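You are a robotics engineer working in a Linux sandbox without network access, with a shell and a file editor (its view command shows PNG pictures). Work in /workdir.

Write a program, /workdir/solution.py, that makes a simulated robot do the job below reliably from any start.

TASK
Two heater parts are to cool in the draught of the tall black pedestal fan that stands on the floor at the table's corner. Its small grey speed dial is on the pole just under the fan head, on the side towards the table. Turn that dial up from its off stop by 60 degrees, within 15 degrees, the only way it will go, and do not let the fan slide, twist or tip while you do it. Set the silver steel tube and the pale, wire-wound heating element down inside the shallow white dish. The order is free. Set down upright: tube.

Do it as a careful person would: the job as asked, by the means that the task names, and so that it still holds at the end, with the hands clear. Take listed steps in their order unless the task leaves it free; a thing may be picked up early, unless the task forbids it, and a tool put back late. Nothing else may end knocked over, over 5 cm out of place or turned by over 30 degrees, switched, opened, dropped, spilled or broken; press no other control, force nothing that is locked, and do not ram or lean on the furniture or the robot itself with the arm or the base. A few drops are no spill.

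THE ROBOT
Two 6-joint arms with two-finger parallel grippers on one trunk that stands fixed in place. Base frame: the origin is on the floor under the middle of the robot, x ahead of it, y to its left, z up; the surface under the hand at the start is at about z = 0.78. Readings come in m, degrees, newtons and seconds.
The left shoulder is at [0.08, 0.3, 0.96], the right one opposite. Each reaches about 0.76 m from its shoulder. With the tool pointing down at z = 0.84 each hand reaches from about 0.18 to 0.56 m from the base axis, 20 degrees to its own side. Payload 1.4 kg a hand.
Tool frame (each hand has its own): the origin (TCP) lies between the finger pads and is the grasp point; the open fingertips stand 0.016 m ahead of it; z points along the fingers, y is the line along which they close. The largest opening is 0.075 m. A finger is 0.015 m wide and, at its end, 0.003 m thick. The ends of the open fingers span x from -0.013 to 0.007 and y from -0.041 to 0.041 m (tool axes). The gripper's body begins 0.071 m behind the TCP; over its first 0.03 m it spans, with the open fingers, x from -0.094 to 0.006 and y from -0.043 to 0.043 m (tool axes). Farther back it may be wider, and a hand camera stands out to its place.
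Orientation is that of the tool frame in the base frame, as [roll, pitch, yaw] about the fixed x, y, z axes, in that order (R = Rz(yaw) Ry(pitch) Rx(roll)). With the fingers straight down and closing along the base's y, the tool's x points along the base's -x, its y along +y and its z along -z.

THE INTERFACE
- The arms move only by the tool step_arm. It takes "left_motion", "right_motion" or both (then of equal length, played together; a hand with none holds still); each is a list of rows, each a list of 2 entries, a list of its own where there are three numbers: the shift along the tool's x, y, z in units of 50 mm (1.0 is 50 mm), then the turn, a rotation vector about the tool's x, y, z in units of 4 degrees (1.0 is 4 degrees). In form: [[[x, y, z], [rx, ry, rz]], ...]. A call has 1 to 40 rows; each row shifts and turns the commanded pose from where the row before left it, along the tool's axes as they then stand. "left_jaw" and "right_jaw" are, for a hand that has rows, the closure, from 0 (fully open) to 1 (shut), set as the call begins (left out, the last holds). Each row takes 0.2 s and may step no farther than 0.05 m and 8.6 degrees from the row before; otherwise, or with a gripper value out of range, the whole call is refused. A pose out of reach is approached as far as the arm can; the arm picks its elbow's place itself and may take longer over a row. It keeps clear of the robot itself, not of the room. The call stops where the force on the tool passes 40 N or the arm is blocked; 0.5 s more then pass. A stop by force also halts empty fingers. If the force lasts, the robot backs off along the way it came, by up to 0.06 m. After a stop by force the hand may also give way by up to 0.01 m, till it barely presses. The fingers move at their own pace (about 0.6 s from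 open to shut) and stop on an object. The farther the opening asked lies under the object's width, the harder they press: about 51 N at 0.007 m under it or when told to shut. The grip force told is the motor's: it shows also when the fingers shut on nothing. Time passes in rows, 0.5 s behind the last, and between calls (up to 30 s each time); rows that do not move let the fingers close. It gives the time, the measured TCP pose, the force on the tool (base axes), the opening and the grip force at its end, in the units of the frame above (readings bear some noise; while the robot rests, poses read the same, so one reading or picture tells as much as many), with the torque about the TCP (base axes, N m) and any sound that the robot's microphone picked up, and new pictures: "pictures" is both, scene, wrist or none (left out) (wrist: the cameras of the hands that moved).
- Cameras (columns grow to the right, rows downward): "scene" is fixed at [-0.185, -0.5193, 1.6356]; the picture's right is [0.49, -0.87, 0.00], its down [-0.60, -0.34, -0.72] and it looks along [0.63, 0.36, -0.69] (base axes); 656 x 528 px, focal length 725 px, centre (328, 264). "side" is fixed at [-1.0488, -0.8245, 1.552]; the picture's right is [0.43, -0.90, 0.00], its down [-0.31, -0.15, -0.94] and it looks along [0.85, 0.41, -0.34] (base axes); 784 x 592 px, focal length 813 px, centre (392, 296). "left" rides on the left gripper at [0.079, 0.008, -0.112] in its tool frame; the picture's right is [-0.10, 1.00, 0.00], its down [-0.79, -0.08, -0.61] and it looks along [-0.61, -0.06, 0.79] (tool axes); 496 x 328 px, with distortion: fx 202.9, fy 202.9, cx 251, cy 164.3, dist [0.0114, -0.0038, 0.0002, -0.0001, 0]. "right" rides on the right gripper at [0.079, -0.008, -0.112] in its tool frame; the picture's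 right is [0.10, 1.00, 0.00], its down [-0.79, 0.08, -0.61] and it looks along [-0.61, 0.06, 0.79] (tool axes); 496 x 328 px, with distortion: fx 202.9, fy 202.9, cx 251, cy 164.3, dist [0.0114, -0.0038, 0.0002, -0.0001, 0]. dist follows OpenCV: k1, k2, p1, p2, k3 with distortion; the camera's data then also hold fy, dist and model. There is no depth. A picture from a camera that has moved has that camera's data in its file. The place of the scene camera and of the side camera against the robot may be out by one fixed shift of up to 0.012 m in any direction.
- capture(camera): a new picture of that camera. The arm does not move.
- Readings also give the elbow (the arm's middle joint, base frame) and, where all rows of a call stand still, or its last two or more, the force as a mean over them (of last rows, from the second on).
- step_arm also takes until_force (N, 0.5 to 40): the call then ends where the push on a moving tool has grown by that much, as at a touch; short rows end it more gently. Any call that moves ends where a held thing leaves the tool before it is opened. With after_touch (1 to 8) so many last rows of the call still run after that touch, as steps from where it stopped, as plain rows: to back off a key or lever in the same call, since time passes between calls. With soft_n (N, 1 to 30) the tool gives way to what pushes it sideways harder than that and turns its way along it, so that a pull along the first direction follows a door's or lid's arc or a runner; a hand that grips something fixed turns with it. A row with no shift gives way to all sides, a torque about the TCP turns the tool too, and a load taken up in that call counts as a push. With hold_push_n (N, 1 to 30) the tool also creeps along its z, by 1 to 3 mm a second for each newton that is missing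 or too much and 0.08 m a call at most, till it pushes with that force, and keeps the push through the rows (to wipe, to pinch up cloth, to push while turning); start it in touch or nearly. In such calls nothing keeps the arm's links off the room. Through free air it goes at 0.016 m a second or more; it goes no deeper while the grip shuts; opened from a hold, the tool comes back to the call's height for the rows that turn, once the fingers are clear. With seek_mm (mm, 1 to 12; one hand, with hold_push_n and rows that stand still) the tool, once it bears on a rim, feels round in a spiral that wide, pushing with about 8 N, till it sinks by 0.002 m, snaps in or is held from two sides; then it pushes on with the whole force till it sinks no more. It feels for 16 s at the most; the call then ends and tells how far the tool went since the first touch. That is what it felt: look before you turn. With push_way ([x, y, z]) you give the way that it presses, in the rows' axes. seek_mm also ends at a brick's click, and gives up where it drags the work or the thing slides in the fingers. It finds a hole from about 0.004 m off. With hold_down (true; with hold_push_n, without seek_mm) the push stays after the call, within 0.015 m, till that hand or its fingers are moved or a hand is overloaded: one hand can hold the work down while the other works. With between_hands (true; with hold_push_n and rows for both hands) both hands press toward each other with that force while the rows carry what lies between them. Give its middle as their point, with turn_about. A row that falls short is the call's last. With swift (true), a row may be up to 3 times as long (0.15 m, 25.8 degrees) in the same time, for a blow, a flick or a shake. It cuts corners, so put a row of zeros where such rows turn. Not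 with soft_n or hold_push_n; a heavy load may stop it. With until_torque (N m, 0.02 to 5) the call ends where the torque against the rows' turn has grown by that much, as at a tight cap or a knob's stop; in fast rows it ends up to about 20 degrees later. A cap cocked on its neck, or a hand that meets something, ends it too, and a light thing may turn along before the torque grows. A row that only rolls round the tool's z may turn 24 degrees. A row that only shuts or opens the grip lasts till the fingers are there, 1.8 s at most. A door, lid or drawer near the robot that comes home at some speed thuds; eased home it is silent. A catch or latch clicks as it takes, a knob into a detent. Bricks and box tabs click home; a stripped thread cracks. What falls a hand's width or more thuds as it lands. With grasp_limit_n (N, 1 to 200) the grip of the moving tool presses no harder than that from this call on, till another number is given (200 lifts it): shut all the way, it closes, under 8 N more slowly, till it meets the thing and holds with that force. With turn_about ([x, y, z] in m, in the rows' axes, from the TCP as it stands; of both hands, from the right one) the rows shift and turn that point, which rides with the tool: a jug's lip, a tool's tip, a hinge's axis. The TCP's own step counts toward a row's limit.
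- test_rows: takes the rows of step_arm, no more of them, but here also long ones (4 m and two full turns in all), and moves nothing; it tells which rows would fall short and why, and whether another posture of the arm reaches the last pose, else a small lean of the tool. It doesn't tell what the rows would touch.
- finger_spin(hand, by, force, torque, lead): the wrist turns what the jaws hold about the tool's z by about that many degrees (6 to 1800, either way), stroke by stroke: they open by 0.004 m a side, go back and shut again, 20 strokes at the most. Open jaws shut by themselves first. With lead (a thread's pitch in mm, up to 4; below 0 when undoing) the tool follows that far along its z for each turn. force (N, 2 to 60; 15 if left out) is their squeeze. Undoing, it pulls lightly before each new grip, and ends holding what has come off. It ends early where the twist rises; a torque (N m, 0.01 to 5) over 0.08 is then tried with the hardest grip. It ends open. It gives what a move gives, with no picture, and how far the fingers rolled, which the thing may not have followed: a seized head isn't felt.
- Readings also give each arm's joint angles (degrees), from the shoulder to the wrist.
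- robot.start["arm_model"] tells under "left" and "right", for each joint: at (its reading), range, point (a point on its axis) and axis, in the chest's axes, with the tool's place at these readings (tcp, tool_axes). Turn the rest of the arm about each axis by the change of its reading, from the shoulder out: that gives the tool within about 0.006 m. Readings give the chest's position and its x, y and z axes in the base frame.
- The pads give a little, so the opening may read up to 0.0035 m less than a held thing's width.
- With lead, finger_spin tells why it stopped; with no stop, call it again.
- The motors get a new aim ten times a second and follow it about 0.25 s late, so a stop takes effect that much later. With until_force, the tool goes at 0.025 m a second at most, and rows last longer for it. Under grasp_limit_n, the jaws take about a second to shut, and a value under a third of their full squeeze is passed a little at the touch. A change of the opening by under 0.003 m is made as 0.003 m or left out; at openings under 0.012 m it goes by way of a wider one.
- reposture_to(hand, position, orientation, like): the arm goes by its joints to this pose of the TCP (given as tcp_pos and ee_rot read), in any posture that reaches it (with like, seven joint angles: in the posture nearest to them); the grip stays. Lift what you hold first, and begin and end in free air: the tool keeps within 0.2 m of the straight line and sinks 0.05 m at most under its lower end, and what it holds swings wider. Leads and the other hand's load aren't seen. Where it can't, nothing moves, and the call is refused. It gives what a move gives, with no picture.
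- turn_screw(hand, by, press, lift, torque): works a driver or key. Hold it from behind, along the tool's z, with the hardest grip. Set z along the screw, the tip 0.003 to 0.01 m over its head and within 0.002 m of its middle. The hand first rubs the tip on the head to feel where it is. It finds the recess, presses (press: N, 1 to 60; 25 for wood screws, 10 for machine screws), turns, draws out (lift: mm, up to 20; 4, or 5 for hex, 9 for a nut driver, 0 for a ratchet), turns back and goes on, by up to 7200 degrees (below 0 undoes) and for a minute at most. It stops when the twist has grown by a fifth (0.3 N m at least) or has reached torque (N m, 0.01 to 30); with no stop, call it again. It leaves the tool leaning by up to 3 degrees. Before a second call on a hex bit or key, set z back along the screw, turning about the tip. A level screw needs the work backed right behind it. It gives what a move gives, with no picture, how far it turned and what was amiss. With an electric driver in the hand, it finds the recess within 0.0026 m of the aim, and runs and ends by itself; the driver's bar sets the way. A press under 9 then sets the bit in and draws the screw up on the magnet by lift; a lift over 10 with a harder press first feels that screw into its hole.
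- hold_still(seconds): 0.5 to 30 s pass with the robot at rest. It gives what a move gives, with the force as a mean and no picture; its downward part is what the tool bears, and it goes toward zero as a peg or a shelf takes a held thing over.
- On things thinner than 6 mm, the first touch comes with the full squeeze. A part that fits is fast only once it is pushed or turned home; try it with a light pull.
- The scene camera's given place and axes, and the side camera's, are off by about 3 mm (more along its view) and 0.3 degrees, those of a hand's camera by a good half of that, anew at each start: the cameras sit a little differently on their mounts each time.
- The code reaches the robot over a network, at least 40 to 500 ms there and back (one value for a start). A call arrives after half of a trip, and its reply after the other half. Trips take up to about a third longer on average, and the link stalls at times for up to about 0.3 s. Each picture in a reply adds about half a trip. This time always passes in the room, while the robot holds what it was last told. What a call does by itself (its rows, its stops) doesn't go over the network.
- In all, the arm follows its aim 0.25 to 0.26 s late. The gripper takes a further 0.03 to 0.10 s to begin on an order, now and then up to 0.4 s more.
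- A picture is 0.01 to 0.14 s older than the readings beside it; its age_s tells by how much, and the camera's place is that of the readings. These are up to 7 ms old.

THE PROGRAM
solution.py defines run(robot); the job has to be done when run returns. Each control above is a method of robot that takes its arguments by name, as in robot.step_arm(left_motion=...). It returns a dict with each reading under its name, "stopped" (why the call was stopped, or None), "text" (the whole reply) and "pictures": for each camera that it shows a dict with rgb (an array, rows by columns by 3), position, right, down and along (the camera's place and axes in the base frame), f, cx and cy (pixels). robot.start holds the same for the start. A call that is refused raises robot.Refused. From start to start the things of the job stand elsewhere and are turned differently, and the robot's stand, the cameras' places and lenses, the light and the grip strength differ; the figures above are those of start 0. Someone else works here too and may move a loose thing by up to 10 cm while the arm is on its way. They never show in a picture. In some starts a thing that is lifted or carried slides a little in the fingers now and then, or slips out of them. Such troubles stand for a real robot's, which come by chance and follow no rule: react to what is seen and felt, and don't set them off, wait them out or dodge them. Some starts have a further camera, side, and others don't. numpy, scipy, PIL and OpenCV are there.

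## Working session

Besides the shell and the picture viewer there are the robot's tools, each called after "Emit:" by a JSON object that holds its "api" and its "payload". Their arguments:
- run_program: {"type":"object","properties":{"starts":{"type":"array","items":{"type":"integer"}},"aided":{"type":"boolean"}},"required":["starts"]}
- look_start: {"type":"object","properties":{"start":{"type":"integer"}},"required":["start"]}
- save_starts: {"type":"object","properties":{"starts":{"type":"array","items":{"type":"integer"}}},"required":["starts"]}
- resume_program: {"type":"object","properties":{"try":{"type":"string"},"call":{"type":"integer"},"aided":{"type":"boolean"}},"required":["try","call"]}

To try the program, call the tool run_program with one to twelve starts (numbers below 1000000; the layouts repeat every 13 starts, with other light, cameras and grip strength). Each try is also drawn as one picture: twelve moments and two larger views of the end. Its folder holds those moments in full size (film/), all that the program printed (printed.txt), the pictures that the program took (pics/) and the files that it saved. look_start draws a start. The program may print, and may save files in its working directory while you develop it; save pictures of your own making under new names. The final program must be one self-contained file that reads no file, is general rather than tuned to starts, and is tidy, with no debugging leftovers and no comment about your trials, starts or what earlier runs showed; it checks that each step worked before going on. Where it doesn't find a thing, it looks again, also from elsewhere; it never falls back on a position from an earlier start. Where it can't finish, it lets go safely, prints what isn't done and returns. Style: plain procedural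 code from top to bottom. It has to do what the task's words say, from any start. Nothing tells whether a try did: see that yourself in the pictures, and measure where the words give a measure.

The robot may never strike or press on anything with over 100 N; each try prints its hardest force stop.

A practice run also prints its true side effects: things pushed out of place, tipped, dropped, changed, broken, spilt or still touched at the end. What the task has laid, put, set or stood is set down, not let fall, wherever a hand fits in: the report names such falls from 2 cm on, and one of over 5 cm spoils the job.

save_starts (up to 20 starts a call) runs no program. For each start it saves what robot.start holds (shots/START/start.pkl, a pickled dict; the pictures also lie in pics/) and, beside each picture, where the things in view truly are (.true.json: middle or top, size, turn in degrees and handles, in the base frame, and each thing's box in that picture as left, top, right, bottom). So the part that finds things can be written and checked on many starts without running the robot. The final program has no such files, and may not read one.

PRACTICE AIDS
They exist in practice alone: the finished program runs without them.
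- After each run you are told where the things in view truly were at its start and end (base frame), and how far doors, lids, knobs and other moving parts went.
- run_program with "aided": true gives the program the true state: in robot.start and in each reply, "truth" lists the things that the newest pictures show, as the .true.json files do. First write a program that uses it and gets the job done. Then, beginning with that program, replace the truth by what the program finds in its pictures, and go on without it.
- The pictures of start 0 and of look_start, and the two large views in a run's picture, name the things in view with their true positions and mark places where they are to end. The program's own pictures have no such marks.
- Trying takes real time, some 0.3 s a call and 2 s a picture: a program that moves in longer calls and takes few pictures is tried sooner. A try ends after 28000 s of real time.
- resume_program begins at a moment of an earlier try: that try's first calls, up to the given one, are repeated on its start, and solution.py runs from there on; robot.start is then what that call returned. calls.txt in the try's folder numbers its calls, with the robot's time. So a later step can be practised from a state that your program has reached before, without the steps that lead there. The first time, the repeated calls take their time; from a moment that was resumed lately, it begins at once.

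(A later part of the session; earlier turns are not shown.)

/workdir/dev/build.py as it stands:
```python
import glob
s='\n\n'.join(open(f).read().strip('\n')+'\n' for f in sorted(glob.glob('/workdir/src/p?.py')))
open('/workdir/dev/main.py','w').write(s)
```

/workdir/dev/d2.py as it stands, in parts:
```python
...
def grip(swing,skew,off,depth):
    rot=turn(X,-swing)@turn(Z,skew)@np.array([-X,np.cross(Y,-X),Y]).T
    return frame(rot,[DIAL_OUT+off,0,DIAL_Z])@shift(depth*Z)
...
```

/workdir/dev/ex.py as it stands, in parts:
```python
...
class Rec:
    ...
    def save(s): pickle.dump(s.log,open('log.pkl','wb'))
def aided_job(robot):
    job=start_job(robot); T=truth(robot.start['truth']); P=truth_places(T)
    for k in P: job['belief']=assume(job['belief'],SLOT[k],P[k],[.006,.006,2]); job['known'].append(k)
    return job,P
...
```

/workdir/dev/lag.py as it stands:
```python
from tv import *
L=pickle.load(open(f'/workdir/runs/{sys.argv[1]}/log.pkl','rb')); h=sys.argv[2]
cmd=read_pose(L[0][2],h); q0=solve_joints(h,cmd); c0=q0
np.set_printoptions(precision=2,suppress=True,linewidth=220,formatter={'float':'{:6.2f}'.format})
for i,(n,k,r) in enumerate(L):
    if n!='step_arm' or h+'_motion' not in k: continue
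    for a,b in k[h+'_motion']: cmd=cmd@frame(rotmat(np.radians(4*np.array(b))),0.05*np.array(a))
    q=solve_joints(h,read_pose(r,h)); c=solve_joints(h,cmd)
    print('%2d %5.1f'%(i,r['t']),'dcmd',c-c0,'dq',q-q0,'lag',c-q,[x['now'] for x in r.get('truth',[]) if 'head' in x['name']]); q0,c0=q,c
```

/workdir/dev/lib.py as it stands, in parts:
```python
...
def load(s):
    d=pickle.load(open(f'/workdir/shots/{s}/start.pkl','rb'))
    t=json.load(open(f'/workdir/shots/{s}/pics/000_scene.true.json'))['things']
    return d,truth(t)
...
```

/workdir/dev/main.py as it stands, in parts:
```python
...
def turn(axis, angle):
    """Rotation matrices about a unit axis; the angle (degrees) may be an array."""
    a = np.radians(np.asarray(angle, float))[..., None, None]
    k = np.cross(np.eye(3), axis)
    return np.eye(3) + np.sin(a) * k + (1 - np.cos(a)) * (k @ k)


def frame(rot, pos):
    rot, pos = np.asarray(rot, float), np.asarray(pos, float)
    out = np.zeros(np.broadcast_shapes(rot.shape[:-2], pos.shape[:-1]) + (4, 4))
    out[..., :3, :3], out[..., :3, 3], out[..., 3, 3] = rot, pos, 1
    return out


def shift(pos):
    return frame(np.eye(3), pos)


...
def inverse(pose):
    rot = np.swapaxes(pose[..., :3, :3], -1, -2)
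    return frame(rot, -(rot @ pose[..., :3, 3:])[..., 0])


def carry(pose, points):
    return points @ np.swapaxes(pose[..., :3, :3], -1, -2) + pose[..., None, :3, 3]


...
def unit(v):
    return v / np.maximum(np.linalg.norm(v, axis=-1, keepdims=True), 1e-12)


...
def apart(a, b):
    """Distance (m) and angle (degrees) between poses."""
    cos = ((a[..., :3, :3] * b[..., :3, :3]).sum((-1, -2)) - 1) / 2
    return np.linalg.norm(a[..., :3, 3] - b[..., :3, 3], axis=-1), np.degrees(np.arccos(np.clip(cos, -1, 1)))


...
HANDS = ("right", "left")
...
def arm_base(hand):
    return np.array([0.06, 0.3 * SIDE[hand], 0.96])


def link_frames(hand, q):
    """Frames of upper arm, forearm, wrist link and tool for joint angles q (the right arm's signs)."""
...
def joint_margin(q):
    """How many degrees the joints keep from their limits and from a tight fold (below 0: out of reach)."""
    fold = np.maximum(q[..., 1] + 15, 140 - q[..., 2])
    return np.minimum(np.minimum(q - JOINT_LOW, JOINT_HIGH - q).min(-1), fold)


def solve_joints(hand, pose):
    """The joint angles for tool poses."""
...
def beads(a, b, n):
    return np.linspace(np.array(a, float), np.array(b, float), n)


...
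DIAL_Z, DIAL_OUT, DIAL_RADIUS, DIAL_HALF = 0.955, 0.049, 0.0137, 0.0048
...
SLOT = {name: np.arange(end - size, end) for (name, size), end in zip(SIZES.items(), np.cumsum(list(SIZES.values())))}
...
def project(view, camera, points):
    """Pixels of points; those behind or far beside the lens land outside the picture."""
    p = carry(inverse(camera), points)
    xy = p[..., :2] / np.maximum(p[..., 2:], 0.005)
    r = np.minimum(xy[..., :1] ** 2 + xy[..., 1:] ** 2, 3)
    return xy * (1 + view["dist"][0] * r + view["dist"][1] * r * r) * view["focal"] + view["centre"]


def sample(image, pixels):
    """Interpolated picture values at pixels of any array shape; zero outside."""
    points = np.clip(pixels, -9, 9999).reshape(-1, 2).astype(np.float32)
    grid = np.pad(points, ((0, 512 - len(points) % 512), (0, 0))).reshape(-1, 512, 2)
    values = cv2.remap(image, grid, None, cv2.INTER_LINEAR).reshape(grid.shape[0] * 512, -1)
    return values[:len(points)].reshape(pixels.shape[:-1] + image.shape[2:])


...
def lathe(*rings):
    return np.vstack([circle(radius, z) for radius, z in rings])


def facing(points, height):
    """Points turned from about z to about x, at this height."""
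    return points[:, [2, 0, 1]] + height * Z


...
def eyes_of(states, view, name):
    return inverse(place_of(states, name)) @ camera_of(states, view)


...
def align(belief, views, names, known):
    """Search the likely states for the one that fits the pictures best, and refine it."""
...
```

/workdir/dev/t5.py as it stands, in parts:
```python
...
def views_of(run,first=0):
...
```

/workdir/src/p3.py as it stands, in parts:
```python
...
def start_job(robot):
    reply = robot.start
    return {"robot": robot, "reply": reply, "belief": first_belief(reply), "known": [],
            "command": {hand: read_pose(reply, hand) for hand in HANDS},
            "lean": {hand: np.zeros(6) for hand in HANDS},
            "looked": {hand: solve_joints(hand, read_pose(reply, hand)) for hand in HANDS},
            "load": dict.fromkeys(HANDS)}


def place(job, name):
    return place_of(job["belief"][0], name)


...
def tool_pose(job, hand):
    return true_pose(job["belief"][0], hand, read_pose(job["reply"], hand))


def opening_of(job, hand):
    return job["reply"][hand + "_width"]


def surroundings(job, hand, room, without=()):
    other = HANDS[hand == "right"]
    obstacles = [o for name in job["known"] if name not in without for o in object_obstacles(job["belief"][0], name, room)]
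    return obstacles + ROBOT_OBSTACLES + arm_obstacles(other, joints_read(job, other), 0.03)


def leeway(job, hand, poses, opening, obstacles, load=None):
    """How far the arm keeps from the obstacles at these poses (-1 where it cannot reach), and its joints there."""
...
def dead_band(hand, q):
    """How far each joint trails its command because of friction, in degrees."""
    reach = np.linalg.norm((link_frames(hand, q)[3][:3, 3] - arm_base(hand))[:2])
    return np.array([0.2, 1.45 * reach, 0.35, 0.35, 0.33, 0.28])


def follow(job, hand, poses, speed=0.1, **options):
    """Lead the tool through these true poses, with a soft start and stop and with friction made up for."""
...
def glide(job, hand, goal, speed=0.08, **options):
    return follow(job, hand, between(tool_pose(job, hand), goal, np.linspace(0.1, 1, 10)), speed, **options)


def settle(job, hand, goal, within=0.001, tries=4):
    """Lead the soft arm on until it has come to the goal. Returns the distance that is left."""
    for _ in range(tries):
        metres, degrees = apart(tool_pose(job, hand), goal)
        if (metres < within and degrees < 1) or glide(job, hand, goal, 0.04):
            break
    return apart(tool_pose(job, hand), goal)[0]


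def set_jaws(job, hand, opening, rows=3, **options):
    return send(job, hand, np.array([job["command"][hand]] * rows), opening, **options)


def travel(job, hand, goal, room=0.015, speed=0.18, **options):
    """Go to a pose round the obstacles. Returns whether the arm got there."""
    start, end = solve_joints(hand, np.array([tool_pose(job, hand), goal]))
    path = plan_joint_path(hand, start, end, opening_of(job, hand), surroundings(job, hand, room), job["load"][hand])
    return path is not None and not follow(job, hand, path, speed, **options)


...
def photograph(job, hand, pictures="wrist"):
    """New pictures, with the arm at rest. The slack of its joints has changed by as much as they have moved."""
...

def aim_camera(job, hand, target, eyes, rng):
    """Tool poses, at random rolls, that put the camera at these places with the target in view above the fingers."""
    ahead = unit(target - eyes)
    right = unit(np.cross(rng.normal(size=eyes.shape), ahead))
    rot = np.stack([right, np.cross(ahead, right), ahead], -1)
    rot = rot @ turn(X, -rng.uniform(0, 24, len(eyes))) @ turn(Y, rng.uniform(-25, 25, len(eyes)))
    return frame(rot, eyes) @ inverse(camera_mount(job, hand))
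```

View /workdir/v/a.png

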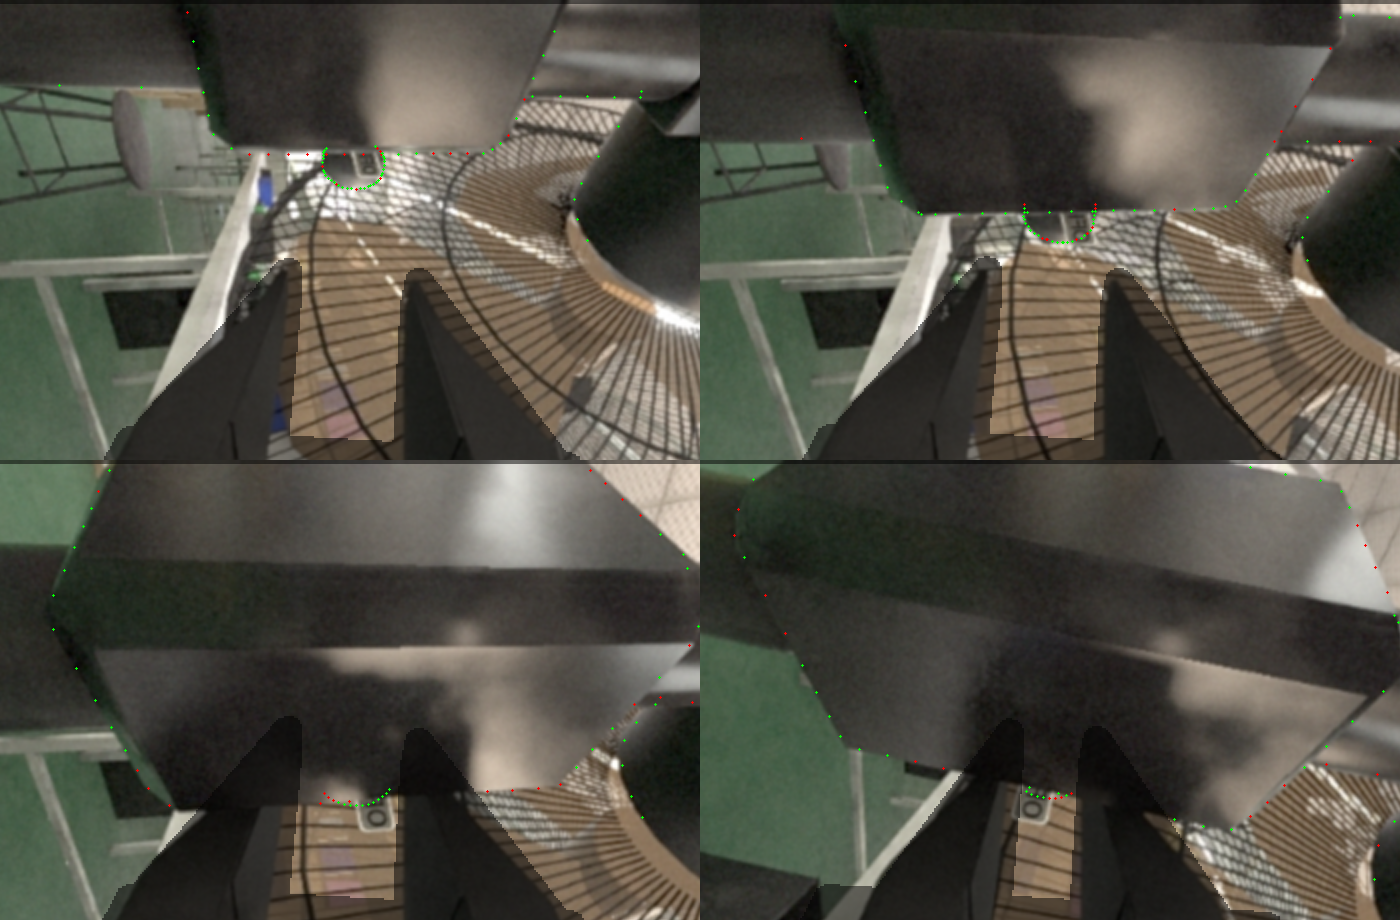

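```bash
cd /workdir; python - <<'E'
p=open('src/p3.py').read()
p=p.replace('''    """How far each joint trails its command because of friction, in degrees."""
    reach = np.linalg.norm((link_frames(hand, q)[3][:3, 3] - arm_base(hand))[:2])
    return np.array([0.2, 1.45 * reach, 0.35, 0.35, 0.33, 0.28])
''','''    """How far each joint trails its command, in degrees: friction grows with the lever that a joint bears."""
    upper, fore, wrist, tool = (f[:2, 3] for f in link_frames(hand, q))
    levers = np.linalg.norm(tool - np.array([upper, fore, wrist]), axis=1)
    return np.r_[0.2, [0, 0.25, 0.3] + levers * [1.35, 0.6, 1.6], 0.3, 0.25]
''')
p=p.replace("def settle(job, hand, goal, within=0.001, tries=4):","def settle(job, hand, goal, within=0.002, tries=3):").replace("degrees < 1) or","degrees < 1.5) or")
open('src/p3.py','w').write(p)
E
cat > src/p4.py <<'E'
# ---------------------------------------------------------------- the dial
# The cage leaves no room in front of the dial, so the hand takes it by the rim from the side and swings round its axis.

DIAL_TURN, DIAL_STROKE, DIAL_OPENING = 60, 22, 0.044


def dial_grip(job, side, swing, back=0.0):
    """The tool at the dial's rim, swung the way that turns it up; side 1 is the side of the OFF mark."""
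    level = frame(turn(Z, -17 * side) @ np.array([-X, side * Z, side * Y]).T, [DIAL_OUT + 0.002, -side * (back + 0.001), 0])
    return place(job, "fan") @ frame(turn(X, -np.asarray(swing)), DIAL_Z * Z) @ level


def choose_dial_grip(job):
    """The hand, the side and the middle angle of the stroke that has the most room."""
    options, swings = [], np.arange(-25, 26, 2.5)
    for hand in HANDS:
        for side in (1, -1):
            poses = np.array([dial_grip(job, side, swings, back) for back in (0, 0.04, 0.08)])
            free, q = leeway(job, hand, poses, DIAL_OPENING, surroundings(job, hand, 0))
            worth = (free + 0.0002 * np.minimum(joint_margin(q), 20)).min(0) - 0.003 * np.abs(q[0, :, 4]) / 45
            options += [(worth[i - 4:i + 5].min(), hand, side, swings[i]) for i in range(4, len(swings) - 4)]
    return max(options)


def watch_fan(job, hand):
    """Look at the fan with a hand's camera. Returns the picture, or None if the fan was not recognised in it."""
    views = photograph(job, hand)
    belief, _, tally = align(job["belief"], views, ["fan"], job["known"])
    found, visible = tally["fan"]
    debug("fan", tally["fan"].round(), belief[0][SLOT["fan"]], belief[0][SLOT[hand]][:12].round(1))
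    if found < max(12, 0.4 * visible):
        return None
    job["belief"] = belief
    return views[0]


def go_to_dial_view(job, hand, side, room):
    """Bring the camera to where it sees the face of the dial."""
    fan, knob = place(job, "fan"), np.array([DIAL_OUT, 0, DIAL_Z])
    offsets = job["rng"].uniform([0.02, 0.05, -0.12], [0.13, 0.24, 0.14], (12000, 3)) * [1, -side, 1]
    poses = aim_camera(job, hand, carry(fan, knob[None]), carry(fan, knob + offsets))
    free, q = leeway(job, hand, poses, opening_of(job, hand), surroundings(job, hand, 0))
    ranges = np.linalg.norm(offsets, axis=1)
    strange = np.linalg.norm((q - solve_joints(hand, dial_grip(job, side, 0, 0.05))) * [1, 1, 1, 1, 1, 0.5], axis=1)
    worth = np.log(offsets[:, 0] / ranges ** 2) + 3 * offsets[:, 2] - strange / 120 + 60 * np.minimum(free - room, 0)
    return any(travel(job, hand, poses[i], room / 2) for i in np.argsort(-worth)[:4] if free[i] > room / 2)


def pointer_angle(job, view):
    """The angle from OFF at which a bright line best matches the dial's face, and how well it does (up to 1)."""
    eye, face = eyes_of(job["belief"][0], view, "fan"), DIAL_OUT + DIAL_HALF + 0.0009
    disc = project(view, eye, facing(lathe(*[(r, face) for r in np.arange(0.002, 0.0101, 0.0005)]), DIAL_Z))
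    angles, line = np.arange(-15, 196), beads([face, -0.002, 0], [face, -0.0105, 0], 12)
    lines = project(view, eye, carry(frame(turn(X, -angles), DIAL_Z * Z), line))
    patterns = np.exp(-((disc - lines[:, :, None]) ** 2).sum(-1) / 2).sum(1)
    shading = np.linalg.qr(np.c_[np.ones(len(disc)), disc])[0]
    seen, patterns = (unit(v - v @ shading @ shading.T) for v in (sample(view["image"], disc).mean(-1), patterns))
    return angles[np.argmax(patterns @ seen)], (patterns @ seen).max()


def read_dial(job, hand, side):
    """The dial's angle as its pointer shows it, or None."""
    for _ in range(4):
        view = watch_fan(job, hand) if go_to_dial_view(job, hand, side, 0.015) else None
        if view is not None:
            angle, sureness = pointer_angle(job, view)
            debug("pointer", angle, sureness)
            if sureness > 0.45:
                return angle
    return None


def stroke_dial(job, hand, side, middle, degrees):
    """Turn the dial by this much in short strokes. Returns how much of it the hand has made with a good grip."""
    count = int(np.ceil(abs(1.04 * degrees) / DIAL_STROKE))
    swings = middle + np.linspace(-0.52, 0.52, 9) * degrees / count
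    if not travel(job, hand, dial_grip(job, side, swings[0], 0.08), 0.01):
        return 0
    for back in (0.035, 0):
        if watch_fan(job, hand) is None or glide(job, hand, dial_grip(job, side, swings[0], back), 0.04):
            glide(job, hand, dial_grip(job, side, swings[0], 0.08))
            return 0
    watch_fan(job, hand)
    made, swing = 0, swings[0]
    for _ in range(count):
        if swing != swings[0] and follow(job, hand, dial_grip(job, side, swings[::-1][1:]), 0.04):
            break
        swing = swings[0]
        settle(job, hand, dial_grip(job, side, swing))
        set_jaws(job, hand, 0, 6, grasp_limit_n=10)
        debug("shut", job=job, hand=hand, goal=dial_grip(job, side, swing))
        held = abs(opening_of(job, hand) - 2 * DIAL_RADIUS) < 0.005
        if held:
            held, swing = not follow(job, hand, dial_grip(job, side, swings[1:]), 0.03), swings[-1]
        debug("swung", job=job, hand=hand, goal=dial_grip(job, side, swing))
        set_jaws(job, hand, DIAL_OPENING)
        if not held:
            break
        made += degrees / count
    glide(job, hand, dial_grip(job, side, swing, 0.08), 0.05)
    return made


def turn_dial(job):
    """Returns what is amiss, or None."""
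    worth, hand, side, middle = choose_dial_grip(job)
    if worth < -0.02:
        return "no hand reaches the dial"
    set_jaws(job, hand, DIAL_OPENING, 1)
    if not any(go_to_dial_view(job, hand, side, 0.035) and watch_fan(job, hand) for _ in range(4)):
        return "the dial was not found"
    angle = 0
    for _ in range(5):
        angle += stroke_dial(job, hand, side, choose_dial_grip(job)[3], DIAL_TURN - angle)
        seen = read_dial(job, hand, side)
        angle = angle if seen is None else seen
        if abs(angle - DIAL_TURN) < 9:
            return None
    return f"the dial stands at about {angle:.0f} degrees"
E
python - <<'E'
p=open('/workdir/src/p3.py').read()
p=p.replace('"known": [],','"known": [], "rng": np.random.default_rng(0),').replace("def aim_camera(job, hand, target, eyes, rng):","def aim_camera(job, hand, target, eyes):").replace("    ahead = unit(target - eyes)\n","    ahead, rng = unit(target - eyes), job[\"rng\"]\n")
open('/workdir/src/p3.py','w').write(p)
E
cat > src/p9.py <<'E'
def debug(*a, job=None, hand=None, goal=None):
    if job is not None:
        r = job["reply"]
        a += ("t", r["t"], r["stopped"], "F", r[hand + "_contact_force"], "w", r[hand + "_width"], r[hand + "_finger_force"], r.get("heard", ""))
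        if goal is not None:
            now = tool_pose(job, hand)
            a += ("off", ((now[:3, 3] - goal[:3, 3]) * 1000).round(1), "tool", ((inverse(goal) @ now)[:3, 3] * 1000).round(1), round(float(apart(goal, now)[1]), 1))
    print(*a)
E
cat > solution.py <<'E'
import sys; sys.path.insert(0,'/workdir/dev')
from ex import *
def run(robot):
    robot=Rec(robot); job,P=aided_job(robot)
    try:
        hand=choose_dial_grip(job)[1]
        glide(job,hand,shift(0.04*Z)@tool_pose(job,hand),opening=DIAL_OPENING)
        print(hand,turn_dial(job))
    finally: robot.save()
E
cd dev; python build.py; cat > t7.py <<'E'
from t5 import *
for run,f in(('007_start0',0),('004_start8',33),('004_start0',33)):
    for i,v,b,now in views_of(run,f):
        e=eyes_of(b[0],v,'fan')[:3,3]-[DIAL_OUT+DIAL_HALF,0,DIAL_Z]
        if unit(e)[0]>0.25: print(run,i,now,e,pointer_angle({'belief':b},v))
E
python t7.py
```

```text
007_start0 3 0.0 [ 0.126 -0.149 -0.116] (np.int64(1), np.float64(0.9005797511510456))
007_start0 5 0.0 [ 0.077 -0.125 -0.057] (np.int64(2), np.float64(0.7933965013989034))
007_start0 53 60.0 [ 0.079 -0.127 -0.066] (np.int64(65), np.float64(0.7838600127429316))
004_start8 33 0.0 [ 0.066 -0.203  0.038] (np.int64(4), np.float64(0.8654339923679566))
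004_start8 39 0.0 [ 0.113 -0.169 -0.065] (np.int64(3), np.float64(0.8076287252212462))
004_start8 45 0.0 [ 0.046 -0.104 -0.125] (np.int64(9), np.float64(0.5604470175510821))
004_start8 47 0.0 [ 0.095 -0.079 -0.171] (np.int64(9), np.float64(0.6980656390118642))
004_start8 49 0.0 [ 0.141 -0.119 -0.109] (np.int64(0), np.float64(0.9133743475812914))
004_start8 57 0.0 [ 0.079 -0.196 -0.028] (np.int64(7), np.float64(0.6184776821841099))
004_start8 59 0.0 [ 0.07  -0.201  0.021] (np.int64(0), np.float64(0.8079314033363104))
004_start8 69 0.0 [ 0.087 -0.183 -0.101] (np.int64(2), np.float64(0.9013962212577221))
004_start8 71 0.0 [ 0.067 -0.18  -0.074] (np.int64(8), np.float64(0.6592952940991447))
004_start0 33 0.0 [ 0.078 -0.208  0.014] (np.int64(2), np.float64(0.8837086454139556))
004_start0 37 0.0 [ 0.075 -0.17  -0.133] (np.int64(-15), np.float64(0.4893901456055184))
004_start0 39 0.0 [ 0.129 -0.167 -0.101] (np.int64(1), np.float64(0.8951818923902597))
004_start0 41 0.0 [ 0.091 -0.192 -0.071] (np.int64(2), np.float64(0.7342263282979226))
```

```bash
cd /workdir; sed -i 's/DIAL_OUT + DIAL_HALF + 0.0009/DIAL_OUT + DIAL_HALF + 0.0013/; s/sureness > 0.45/sureness > 0.55/' src/p4.py; sed -i 's/    print(\*a)/    print(*a, file=open("debug.txt", "a"))/' src/p9.py; cd dev; python build.py; python t7.py | awk '{print $3,$(NF-1),$NF}' | tr '\n' ' '
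```

```text
0.0 (np.int64(-2), np.float64(0.8454768052829232)) 0.0 (np.int64(-1), np.float64(0.6706562231127127)) 60.0 (np.int64(58), np.float64(0.6513868352860495)) 0.0 (np.int64(4), np.float64(0.730014996593264)) 0.0 (np.int64(-1), np.float64(0.69210688431939)) 0.0 (np.int64(-1), np.float64(0.3682820404429154)) 0.0 (np.int64(3), np.float64(0.5724727043609208)) 0.0 (np.int64(-4), np.float64(0.8803933901838078)) 0.0 (np.int64(5), np.float64(0.4792324675348799)) 0.0 (np.int64(1), np.float64(0.7380165037513312)) 0.0 (np.int64(-2), np.float64(0.8365121618793583)) 0.0 (np.int64(4), np.float64(0.522316203822858)) 0.0 (np.int64(3), np.float64(0.7831696302568643)) 0.0 (np.int64(-15), np.float64(0.491845657946281)) 0.0 (np.int64(-1), np.float64(0.8198857304041234)) 0.0 (np.int64(-2), np.float64(0.6206938042224226)) 
```

Emit:
{"api": "run_program", "payload": {"starts": [1,3,5,6,8], "aided": true}}

```text
start 1: the program ran to its end; ended at 120 s after 45 calls; force stops 0; side effects: none; picture: runs/008_start1/film.png
truly, at the start (base frame, m): second line fan speed dial middle [0.573, 0.01, 0.955], turned to 0.0 degrees (shut 0.0, open 180.0); returned heating element middle [0.319, -0.424, 0.795], turned 7.0 degrees; counting dish top [0.752, -0.483, 0.784], turned 166.0 degrees; sample heater tube middle [0.421, -0.545, 0.827], turned -158.0 degrees; counting dish middle [0.752, -0.483, 0.797], turned 166.0 degrees
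truly, at the end (base frame, m): second line fan speed dial middle [0.573, 0.01, 0.955], turned to 59.8 degrees (shut 0.0, open 180.0); returned heating element middle [0.319, -0.424, 0.795], turned 7.0 degrees; counting dish top [0.752, -0.483, 0.784], turned 166.0 degrees; sample heater tube middle [0.421, -0.545, 0.827], turned -158.0 degrees; second line fan head middle [0.641, -0.109, 1.167], turned to 0.9 degrees (shut -12.0, open 16.0); second line fan rotor middle [0.65, -0.125, 1.167], turned to 114999.3 degrees (shut 0.0, open 360.0)
truly, parts that move: second line fan speed dial turns from 0 (shut) to 180 (open) degrees: 0 at the start, 0 to 59.8 on the way, 59.8 at the end; second line fan head turns from -12 (shut) to 16 (open) degrees: 0.1 at the start, 0.1 to 0.9 on the way, 0.9 at the end; second line fan rotor turns from 0 (shut) to 360 (open) degrees: -0 at the start, -0 to 114999 on the way, 114999 at the end
right None

start 3: the program ran to its end; ended at 69 s after 26 calls; force stops 0; side effects: none; picture: runs/008_start3/film.png
truly, at the start (base frame, m): second line fan speed dial middle [0.623, 0.16, 0.955], turned to 0.0 degrees (shut 0.0, open 180.0); returned heating element middle [0.313, -0.29, 0.795], turned -155.0 degrees; counting dish top [0.57, -0.314, 0.784], turned 52.0 degrees; sample heater tube middle [0.41, -0.373, 0.827], turned -169.0 degrees; counting dish middle [0.57, -0.314, 0.797], turned 52.0 degrees
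truly, at the end (base frame, m): second line fan speed dial middle [0.623, 0.16, 0.955], turned to 60.3 degrees (shut 0.0, open 180.0); returned heating element middle [0.313, -0.29, 0.795], turned -155.0 degrees; counting dish top [0.57, -0.314, 0.784], turned 52.0 degrees; sample heater tube middle [0.41, -0.373, 0.827], turned -169.0 degrees; second line fan head middle [0.691, 0.042, 1.168], turned to 0.6 degrees (shut -12.0, open 16.0); counting dish middle [0.57, -0.314, 0.797], turned 52.0 degrees; second line fan rotor middle [0.7, 0.026, 1.168], turned to 97612.0 degrees (shut 0.0, open 360.0)
truly, parts that move: second line fan speed dial turns from 0 (shut) to 180 (open) degrees: 0 at the start, 0 to 61.4 on the way, 60.3 at the end; second line fan head turns from -12 (shut) to 16 (open) degrees: 0.1 at the start, 0.1 to 0.6 on the way, 0.6 at the end; second line fan rotor turns from 0 (shut) to 360 (open) degrees: 0 at the start, 0 to 97612 on the way, 97612 at the end
left None

start 5: the program crashed; ended at 63 s after 27 calls; force stops 0; side effects: none; picture: runs/008_start5/film.png
truly, at the start (base frame, m): second line fan speed dial middle [0.773, 0.31, 0.955], turned to 0.0 degrees (shut 0.0, open 180.0); returned heating element middle [0.595, -0.252, 0.795], turned 42.0 degrees; counting dish top [0.755, -0.187, 0.784], turned -105.0 degrees; sample heater tube middle [0.451, -0.307, 0.827], turned -74.0 degrees; counting dish middle [0.755, -0.187, 0.797], turned -105.0 degrees
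truly, at the end (base frame, m): second line fan speed dial middle [0.773, 0.31, 0.955], turned to 59.9 degrees (shut 0.0, open 180.0); returned heating element middle [0.595, -0.252, 0.795], turned 42.0 degrees; counting dish top [0.755, -0.187, 0.784], turned -105.0 degrees; sample heater tube middle [0.451, -0.307, 0.827], turned -74.0 degrees; second line fan head middle [0.841, 0.193, 1.168], turned to 0.5 degrees (shut -12.0, open 16.0); second line fan rotor middle [0.85, 0.176, 1.168], turned to 85897.0 degrees (shut 0.0, open 360.0); counting dish middle [0.755, -0.187, 0.797], turned -105.0 degrees
truly, parts that move: second line fan speed dial turns from 0 (shut) to 180 (open) degrees: 0 at the start, 0 to 61 on the way, 59.9 at the end; second line fan head turns from -12 (shut) to 16 (open) degrees: 0.1 at the start, 0.1 to 0.5 on the way, 0.5 at the end; second line fan rotor turns from 0 (shut) to 360 (open) degrees: -0 at the start, -0 to 85897 on the way, 85897 at the end
Traceback (most recent call last):
  File "solution.py", line 8, in run
    print(hand,turn_dial(job))
               ~~~~~~~~~^^^^^
  File "/workdir/dev/main.py", line 905, in turn_dial
    seen = read_dial(job, hand, side)
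  File "/workdir/dev/main.py", line 854, in read_dial
    view = watch_fan(job, hand) if go_to_dial_view(job, hand, side, 0.015) else None
                                   ~~~~~~~~~~~~~~~^^^^^^^^^^^^^^^^^^^^^^^^
  File "/workdir/dev/main.py", line 836, in go_to_dial_view
    return any(travel(job, hand, poses[i], room / 2) for i in np.argsort(-worth)[:4] if free[i] > room / 2)
  File "/workdir/dev/main.py", line 836, in <genexpr>
    return any(travel(job, hand, poses[i], room / 2) for i in np.argsort(-worth)[:4] if free[i] > room / 2)
               ~~~~~~^^^^^^^^^^^^^^^^^^^^^^^^^^^^^^^
  File "/workdir/dev/main.py", line 760, in travel
    return path is not None and not follow(job, hand, path, speed, **options)
                                    ~~~~~~^^^^^^^^^^^^^^^^^^^^^^^^^^^^^^^^^^^
  File "/workdir/dev/main.py", line 733, in follow
    stopped = send(job, hand, aims[first:first + 40], **options)
  File "/workdir/dev/main.py", line 704, in send
    job["reply"] = reply = job["robot"].step_arm(**{hand + "_motion": rows}, **options)
                           ~~~~~~~~~~~~~~~~~~~~~^^^^^^^^^^^^^^^^^^^^^^^^^^^^^^^^^^^^^^^
  File "/workdir/dev/ex.py", line 9, in g
    r=f(**k); s.log.append((n,k,r)); return r
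Refused: row 23 steps farther than a row can; nothing moved

start 6: the program ran to its end; ended at 124 s after 46 calls; force stops 0; side effects: none; picture: runs/008_start6/film.png
truly, at the start (base frame, m): second line fan speed dial middle [0.624, -0.469, 0.955], turned to 0.0 degrees (shut 0.0, open 180.0); returned heating element middle [0.189, -0.627, 0.795], turned 18.0 degrees; counting dish top [0.339, -0.817, 0.784], turned -134.0 degrees; sample heater tube middle [0.134, -0.554, 0.827], turned -130.0 degrees; counting dish middle [0.339, -0.817, 0.797], turned -134.0 degrees
truly, at the end (base frame, m): second line fan speed dial middle [0.624, -0.469, 0.955], turned to 59.7 degrees (shut 0.0, open 180.0); returned heating element middle [0.189, -0.627, 0.795], turned 18.0 degrees; counting dish top [0.339, -0.817, 0.784], turned -134.0 degrees; sample heater tube middle [0.134, -0.554, 0.827], turned -130.0 degrees; second line fan head middle [0.589, -0.601, 1.166], turned to 1.1 degrees (shut -12.0, open 16.0); second line fan rotor middle [0.584, -0.619, 1.166], turned to 271769.5 degrees (shut 0.0, open 360.0)
truly, parts that move: second line fan speed dial turns from 0 (shut) to 180 (open) degrees: 0 at the start, 0 to 61.9 on the way, 59.7 at the end; second line fan head turns from -12 (shut) to 16 (open) degrees: 0.1 at the start, 0.1 to 1.1 on the way, 1.1 at the end; second line fan rotor turns from 0 (shut) to 360 (open) degrees: -0 at the start, -0 to 271770 on the way, 271770 at the end
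right None

start 8: the program ran to its end; ended at 74 s after 31 calls; force stops 0; side effects: none; picture: runs/008_start8/film.png
truly, at the start (base frame, m): second line fan speed dial middle [0.673, 0.16, 0.955], turned to 0.0 degrees (shut 0.0, open 180.0); returned heating element middle [0.357, -0.251, 0.795], turned -175.0 degrees; counting dish top [0.61, -0.414, 0.784], turned 179.0 degrees; sample heater tube middle [0.386, -0.435, 0.827], turned -140.0 degrees; counting dish middle [0.61, -0.414, 0.797], turned 179.0 degrees
truly, at the end (base frame, m): second line fan speed dial middle [0.673, 0.16, 0.955], turned to 60.4 degrees (shut 0.0, open 180.0); returned heating element middle [0.357, -0.251, 0.795], turned -175.0 degrees; counting dish top [0.61, -0.414, 0.784], turned 179.0 degrees; sample heater tube middle [0.386, -0.435, 0.827], turned -140.0 degrees; second line fan head middle [0.741, 0.042, 1.168], turned to 0.6 degrees (shut -12.0, open 16.0); second line fan rotor middle [0.75, 0.026, 1.168], turned to 128054.5 degrees (shut 0.0, open 360.0); counting dish middle [0.61, -0.414, 0.797], turned 179.0 degrees
truly, parts that move: second line fan speed dial turns from 0 (shut) to 180 (open) degrees: 0 at the start, 0 to 60.9 on the way, 60.4 at the end; second line fan head turns from -12 (shut) to 16 (open) degrees: 0.1 at the start, 0.1 to 0.6 on the way, 0.6 at the end; second line fan rotor turns from 0 (shut) to 360 (open) degrees: -0 at the start, -0 to 128054 on the way, 128054 at the end
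left None
```

```bash
cd /workdir; for s in 1 6 5; do echo == $s; cut -c1-170 runs/008_start$s/debug.txt; done
```

```text
== 1
fan [117. 153.] [  0.552   0.052 -60.004] [ 0.   0.   0.1  0.1 -0.3 -2.9 -0.  -0.   0.   0.   0.  -0.1]
fan [54. 94.] [  0.551   0.052 -59.999] [ 0.   0.1  0.2  0.  -0.5 -3.  -0.  -0.   0.   0.   0.  -0. ]
fan [58. 85.] [  0.551   0.052 -59.715] [-0.1  0.1  0.2  0.1 -0.6 -3.  -0.1 -0.   0.   0.   0.1  0. ]
fan [33. 73.] [  0.552   0.052 -59.98 ] [ 0.1  0.1  0.3 -0.1 -0.1 -3.   0.   0.1 -0.   0.1  0.1 -0. ]
shut t 31.5 None F [1.3, 1.3, -0.7] w 0.0275 8.6  off [ 0.5 -0.5  0.4] tool [-0.6  0.4  0.4] 0.3
swung t 34.9 None F [-2.3, -1.7, 0.0] w 0.0277 10.6  off [-0.8 -1.1  0.1] tool [-0.9 -0.2 -1. ] 1.7
shut t 43.9 None F [-0.6, 0.1, -0.3] w 0.0277 8.2  off [0.1 0.2 0.3] tool [0.2 0.3 0.2] 0.4
swung t 47.3 None F [-11.1, -8.7, -0.8] w 0.0277 8.5  off [-3.4 -1.   0.9] tool [-0.2 -0.3 -3.7] 1.1
shut t 56.1 None F [2.8, 1.8, 0.8] w 0.0277 10.6  off [-0.6  0.1  0.1] tool [ 0.2  0.1 -0.5] 0.6
swung t 59.6 None F [-12.5, -8.7, 0.5] w 0.0275 9.6  off [-2.6 -1.6  0.7] tool [-1.  -0.3 -3. ] 1.8
fan [115. 155.] [  0.552   0.052 -60.021] [ 0.1  0.1  0.3 -0.   0.  -3.   0.1 -0.   0.1 -0.1 -0.1 -0. ]
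pointer 20 0.5875786633565739
fan [55. 91.] [  0.552   0.052 -59.847] [ 0.1  0.1  0.3 -0.1 -0.1 -3.   0.  -0.   0.  -0.1  0.  -0.1]
fan [57. 86.] [  0.552   0.052 -59.897] [ 0.1  0.1  0.3 -0.1 -0.  -3.   0.1 -0.  -0.  -0.  -0.  -0. ]
fan [36. 76.] [  0.552   0.052 -59.996] [ 0.2  0.1  0.4 -0.1  0.1 -3.   0.1  0.  -0.1  0.1 -0.  -0.1]
shut t 89.7 None F [-2.6, -0.4, 1.0] w 0.0275 10.4  off [ 0.6  0.3 -0.3] tool [ 0.2 -0.3  0.6] 0.3
swung t 93.0 None F [0.0, -0.1, -2.0] w 0.0275 10.8  off [ 0.1  0.9 -0.4] tool [ 0.8 -0.2  0.4] 1.3
shut t 100.5 None F [-2.5, -1.6, 1.6] w 0.0275 11.6  off [-1.1  0.2 -0.2] tool [ 0.4 -0.2 -1.1] 0.9
swung t 103.9 None F [-0.3, -0.8, -3.4] w 0.0275 11.6 click off [ 0.1 -1.5  0.3] tool [-1.5  0.  -0.3] 0.3
fan [126. 167.] [  0.552   0.051 -60.007] [ 0.2  0.1  0.4 -0.1  0.1 -3.   0.1 -0.   0.1 -0.1 -0.2  0.1]
pointer 56 0.19861781409508922
fan [74. 96.] [  0.553   0.051 -60.038] [ 0.3  0.1  0.4 -0.1  0.3 -3.   0.1  0.1  0.1  0.2  0.  -0. ]
pointer 59 0.6551312527354647
== 6
fan [ 97. 124.] [   0.645   -0.418 -105.578] [-0.4 -0.2  0.  -1.9 -1.3  2.1 -0.1 -0.  -0.  -0.3  0.1  0. ]
fan [61. 97.] [   0.644   -0.418 -105.451] [-0.4 -0.1  0.1 -2.  -1.5  2.   0.  -0.1 -0.1 -0.1 -0.1 -0.1]
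fan [60. 87.] [   0.644   -0.419 -105.478] [-0.3 -0.1  0.1 -2.1 -1.3  2.1  0.  -0.  -0.1 -0.  -0.   0. ]
fan [40. 75.] [   0.644   -0.419 -105.284] [-0.4 -0.1  0.1 -1.9 -1.5  2.   0.  -0.  -0.   0.1 -0.  -0. ]
shut t 30.6 None F [-2.6, 0.5, 1.5] w 0.0273 6.9  off [ 0.4 -1.5 -1.3] tool [-1.1 -1.3  1.1] 0.4
swung t 34.0 None F [-0.4, 0.2, 0.6] w 0.0273 6.9  off [-0.   0.4 -1. ] tool [ 0.5 -1.   0.1] 0.3
shut t 41.8 None F [1.3, -0.1, 2.3] w 0.0276 11.2  off [-0.3  0.2 -1. ] tool [-0.  -1.  -0.4] 0.4
swung t 45.2 None F [-1.9, -0.9, -4.8] w 0.0276 10.8  off [-0.6  1.2 -0.6] tool [ 0.8 -0.9 -0.9] 0.6
shut t 55.5 None F [-1.1, 0.1, 0.4] w 0.0273 10.1  off [ 0.3  0.5 -0.5] tool [ 0.6 -0.5  0. ] 0.6
swung t 58.9 None F [-4.9, 1.3, -0.9] w 0.0273 11.1  off [-0.6  0.  -0.9] tool [-0.2 -1.1 -0.1] 0.4
fan [107. 141.] [   0.644   -0.419 -105.211] [-0.4 -0.2  0.  -1.9 -1.5  2.1 -0.  -0.1  0.  -0.1  0.   0.1]
pointer 43 0.5188101209321994
fan [ 90. 132.] [   0.644   -0.419 -105.261] [-0.4 -0.2  0.1 -2.  -1.4  2.   0.  -0.   0.  -0.1  0.  -0. ]
pointer 39 0.7935004041214788
fan [58. 97.] [   0.644   -0.419 -105.1  ] [-0.4 -0.2  0.1 -2.1 -1.6  2.1  0.1 -0.   0.  -0.2 -0.1  0. ]
fan [55. 84.] [   0.644   -0.418 -104.952] [-0.5 -0.2  0.1 -2.  -1.8  2.1 -0.   0.   0.  -0.2  0.   0. ]
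fan [38. 75.] [   0.644   -0.418 -104.888] [-0.5 -0.2  0.1 -2.1 -1.9  2.1 -0.1  0.1 -0.1 -0.1  0.1 -0.1]
shut t 95.3 None F [-2.8, 0.5, 1.2] w 0.0273 10.7  off [ 1.  -0.2 -0.7] tool [ 0.4 -0.7  1. ] 0.3
swung t 99.0 None F [1.3, -0.4, -4.3] w 0.0273 11.1 click off [ 0.1  0.2 -0.6] tool [ 0.3 -0.5  0.2] 0.6
fan [109. 142.] [   0.643   -0.418 -104.916] [-0.5 -0.2  0.1 -2.1 -1.8  2.1  0.   0.  -0.1 -0.1 -0.   0. ]
pointer 55 0.48311890847343986
fan [128. 172.] [   0.644   -0.418 -105.033] [-0.5 -0.2  0.1 -2.1 -1.6  2.1 -0.1 -0.   0.  -0.2  0.3  0. ]
pointer 42 0.38766351674936794
fan [114. 150.] [   0.644   -0.418 -105.079] [-0.4 -0.2  0.1 -2.1 -1.6  2.1 -0.   0.   0.  -0.1  0.1 -0. ]
pointer 58 0.5397949936768147
fan [117. 169.] [   0.644   -0.418 -105.063] [-0.4 -0.2  0.1 -2.1 -1.5  2.1 -0.1 -0.   0.  -0.1  0.2 -0. ]
pointer 52 0.8504390630322431
== 5
fan [ 88. 115.] [  0.751   0.35  -60.066] [-0.  -0.  -0.1 -0.7 -0.6 -2.3 -0.   0.   0.  -0.1 -0.  -0. ]
fan [59. 94.] [  0.751   0.35  -60.182] [-0.   0.  -0.1 -0.6 -0.6 -2.5  0.  -0.  -0.1  0.1  0.1 -0. ]
fan [54. 81.] [  0.751   0.35  -59.887] [-0.1 -0.  -0.  -0.5 -1.  -2.5 -0.1 -0.1 -0.1  0.2  0.1 -0.1]
fan [35. 69.] [  0.75    0.35  -59.677] [-0.2 -0.   0.1 -0.7 -1.1 -2.5 -0.  -0.1 -0.1  0.3  0.2 -0.1]
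shut t 28.2 None F [-6.0, 0.5, 2.2] w 0.0276 9.2  off [ 1.  -0.5 -0. ] tool [-0.8 -0.1  0.9] 0.3
swung t 31.4 None F [-3.0, -0.5, -2.2] w 0.0276 9.7  off [ 0.2 -0.2  2. ] tool [-0.3  2.  -0.2] 0.6
shut t 39.7 None F [0.1, -0.1, 0.2] w 0.0277 12.0  off [-0.2 -0.2  0.7] tool [-0.1  0.7 -0.1] 0.3
swung t 42.9 None F [-10.4, 1.8, -0.4] w 0.0277 12.2  off [-0.9  0.5  1.5] tool [ 0.6  1.4 -1. ] 0.3
shut t 54.3 None F [-4.2, 0.2, 0.4] w 0.0278 11.8  off [1.  0.2 0.7] tool [-0.   0.5  1.1] 0.3
swung t 57.6 None F [5.9, -0.6, -3.0] w 0.0278 12.3 click off [0.4 0.2 2.1] tool [0.  2.2 0. ] 0.9
```

```bash
cd /workdir/dev; python lag.py 008_start1 right | sed -n 9,28p; python - <<'E'
import pickle
for s in(1,6):
    L=pickle.load(open(f'/workdir/runs/008_start{s}/log.pkl','rb'))
    print([(i,r['t'],x['now']) for i,(n,k,r) in enumerate(L) for x in r.get('truth',[]) if 'dial' in x['name']])
    print([(i,k.get('right_jaw'),r['right_width']) for i,(n,k,r) in enumerate(L)][8:28])
E
```

```text
 9  25.8 dcmd [ -0.23   4.19 -10.04   6.13  -0.61  -0.01] dq [ -0.04   4.28 -10.06   6.52   0.13   0.34] lag [ -0.02   0.60  -0.31   0.10  -0.14   0.22] [0.1]
10  26.8 dcmd [  0.00   0.00   0.00   0.00   0.00   0.00] dq [  0.00   0.06  -0.01  -0.15   0.01  -0.04] lag [ -0.02   0.54  -0.29   0.25  -0.15   0.25] [0.1]
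11  28.5 dcmd [ -0.58  -1.89   0.61  -1.46  -0.80  -0.77] dq [ -0.38  -0.14   0.06  -0.54  -0.57  -0.47] lag [ -0.22  -1.21   0.26  -0.67  -0.38  -0.04] [0.1]
12  31.5 dcmd [  0.00   0.00   0.00   0.00   0.00   0.00] dq [  0.02  -0.05   0.00  -0.06   0.03   0.06] lag [ -0.24  -1.16   0.26  -0.61  -0.41  -0.10] [0.1]
13  34.9 dcmd [  0.03 -12.24  -5.75  39.89  -0.19   1.31] dq [ -0.31 -12.32  -4.52  37.79  -1.15   2.20] lag [  0.09  -1.08  -0.97   1.49   0.55  -0.99] [0.2]
14  36.5 dcmd [  0.00   0.00   0.00   0.00   0.00   0.00] dq [  0.02  -0.07  -0.51   1.04   0.35  -0.37] lag [  0.07  -1.00  -0.47   0.46   0.20  -0.62] [0.2]
15  39.3 dcmd [  0.72  13.84   5.38 -39.68   1.32  -2.20] dq [  0.65  12.54   5.11 -38.64   1.60  -2.64] lag [  0.14   0.29  -0.19  -0.58  -0.08  -0.19] [0.2]
16  40.7 dcmd [ -0.72  -1.69   0.03   0.49  -1.46   1.44] dq [ -0.39  -0.16   0.03   0.05  -1.15   0.64] lag [ -0.19  -1.24  -0.19  -0.14  -0.39   0.61] [0.2]
17  43.9 dcmd [  0.00   0.00   0.00   0.00   0.00   0.00] dq [ -0.07  -0.03  -0.07  -0.10  -0.23   0.45] lag [ -0.12  -1.20  -0.12  -0.04  -0.16   0.16] [0.3]
18  47.3 dcmd [  0.24 -12.35  -5.58  39.37   0.74   0.55] dq [  0.01 -12.63  -3.71  36.55  -0.26   0.56] lag [  0.11  -0.92  -1.99   2.78   0.84   0.15] [0.3]
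19  48.8 dcmd [  0.00   0.00   0.00   0.00   0.00   0.00] dq [ -0.10  -0.17  -1.17   2.56   0.55   0.05] lag [  0.20  -0.75  -0.82   0.22   0.29   0.11] [0.4]
20  51.6 dcmd [  0.49  14.29   5.20 -40.10   0.47  -1.26] dq [  0.64  12.90   4.68 -38.83   0.92  -1.02] lag [  0.06   0.64  -0.29  -1.05  -0.17  -0.13] [0.4]
21  53.0 dcmd [ -0.81  -1.14   0.98  -0.13  -1.29   0.69] dq [ -0.52  -0.10   0.34  -0.42  -1.09   0.20] lag [ -0.23  -0.40   0.35  -0.76  -0.36   0.36] [0.4]
22  56.1 dcmd [  0.00   0.00   0.00   0.00   0.00   0.00] dq [ -0.07   0.01   0.05  -0.16  -0.36   0.09] lag [ -0.16  -0.41   0.30  -0.61  -0.01   0.27] [0.4]
23  59.6 dcmd [  0.34 -12.82  -6.47  40.05   0.98   0.74] dq [ -0.06 -12.33  -3.63  35.74  -0.08   1.22] lag [  0.23  -0.90  -2.54   3.70   1.06  -0.21] [0.5]
24  61.1 dcmd [  0.00   0.00   0.00   0.00   0.00   0.00] dq [ -0.01  -0.40  -1.92   3.65   0.70  -0.19] lag [  0.25  -0.51  -0.62   0.06   0.36  -0.03] [0.5]
25  63.9 dcmd [  0.81 -16.18  20.12  -3.79   0.64  -0.62] dq [  0.76 -16.06  18.91  -3.43   0.62  -0.54] lag [  0.30  -0.63   0.58  -0.29   0.38  -0.11] [0.5]
26  70.2 dcmd [  0.71  16.89  -0.20 -39.03 -20.30 -148.07] dq [  0.59  15.79   0.38 -38.36 -20.14 -147.85] lag [  0.41   0.48   0.00  -0.97   0.22  -0.32] [0.5]
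27  71.2 dcmd [  0.00   0.00   0.00   0.00   0.00   0.00] dq [  0.00  -0.02  -0.00   0.02   0.00   0.00] lag [  0.41   0.50   0.01  -0.99   0.22  -0.32] [0.5]
28  77.8 dcmd [ -1.20   4.94   7.55 -10.51  20.84 147.83] dq [ -0.58   5.00   7.04 -10.86  21.03 147.17] lag [ -0.21   0.44   0.52  -0.64   0.03   0.33] [0.5]
[(0, 0.0, 0.0), (1, 1.7, 0.0), (2, 2.7, 0.0), (3, 10.6, 0.0), (4, 11.6, 0.0), (5, 18.6, 0.0), (6, 19.6, 0.0), (7, 22.3, 0.0), (8, 23.3, 0.0), (9, 25.8, 0.0), (10, 26.8, 0.0), (11, 28.5, 0.0), (12, 31.5, 0.0), (13, 34.9, 15.8), (14, 36.5, 15.9), (15, 39.3, 15.9), (16, 40.7, 15.9), (17, 43.9, 15.9), (18, 47.3, 19.4), (19, 48.8, 15.6), (20, 51.6, 15.6), (21, 53.0, 15.6), (22, 56.1, 15.7), (23, 59.6, 21.9), (24, 61.1, 17.0), (25, 63.9, 17.0), (26, 70.2, 17.0), (27, 71.2, 17.0), (28, 77.8, 17.0), (29, 78.7, 17.0), (30, 81.5, 17.0), (31, 82.5, 17.0), (32, 85.1, 17.0), (33, 86.1, 17.0), (34, 89.7, 17.0), (35, 93.0, 37.5), (36, 94.6, 37.7), (37, 97.3, 37.7), (38, 100.5, 37.8), (39, 103.9, 58.5), (40, 105.4, 59.5), (41, 108.2, 59.6), (42, 114.4, 59.7), (43, 115.4, 59.7), (44, 118.6, 59.7), (45, 119.6, 59.8)]
[(8, None, 0.0441), (9, None, 0.0441), (10, None, 0.0441), (11, None, 0.0441), (12, 1.0, 0.0275), (13, None, 0.0277), (14, 0.41333333333333333, 0.0439), (15, None, 0.0439), (16, None, 0.0439), (17, 1.0, 0.0277), (18, None, 0.0277), (19, 0.41333333333333333, 0.0437), (20, None, 0.0437), (21, None, 0.0437), (22, 1.0, 0.0277), (23, None, 0.0275), (24, 0.41333333333333333, 0.0435), (25, None, 0.0435), (26, None, 0.0435), (27, None, 0.0435)]
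[(0, 0.0, 0.0), (1, 1.8, 0.0), (2, 2.8, 0.0), (3, 10.4, 0.0), (4, 11.4, 0.0), (5, 18.5, 0.0), (6, 19.4, 0.0), (7, 22.3, 0.0), (8, 23.3, 0.0), (9, 25.9, 0.0), (10, 26.9, 0.0), (11, 30.6, 0.1), (12, 34.0, 1.5), (13, 35.6, 0.5), (14, 38.6, 0.4), (15, 41.8, 0.5), (16, 45.2, 20.0), (17, 46.6, 20.0), (18, 49.4, 20.0), (19, 50.9, 20.0), (20, 52.3, 20.0), (21, 55.5, 20.2), (22, 58.9, 40.1), (23, 60.5, 40.1), (24, 63.4, 41.6), (25, 69.4, 41.6), (26, 70.4, 41.6), (27, 74.6, 41.6), (28, 75.7, 41.6), (29, 83.2, 41.6), (30, 84.2, 41.6), (31, 87.1, 41.6), (32, 88.1, 41.6), (33, 90.7, 41.6), (34, 91.7, 41.6), (35, 95.3, 41.6), (36, 99.0, 61.9), (37, 100.6, 60.2), (38, 103.4, 59.3), (39, 110.3, 59.5), (40, 111.3, 59.5), (41, 113.6, 59.5), (42, 114.7, 59.6), (43, 117.1, 59.6), (44, 118.1, 59.6), (45, 122.3, 59.7), (46, 123.4, 59.7)]
[(8, None, 0.0441), (9, None, 0.0441), (10, None, 0.0441), (11, 1.0, 0.0273), (12, None, 0.0273), (13, 0.41333333333333333, 0.0444), (14, None, 0.0444), (15, 1.0, 0.0276), (16, None, 0.0276), (17, 0.41333333333333333, 0.0441), (18, None, 0.0444), (19, None, 0.0444), (20, None, 0.0444), (21, 1.0, 0.0273), (22, None, 0.0273), (23, 0.41333333333333333, 0.0441), (24, None, 0.0444), (25, None, 0.0444), (26, None, 0.0444), (27, None, 0.0444)]
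```

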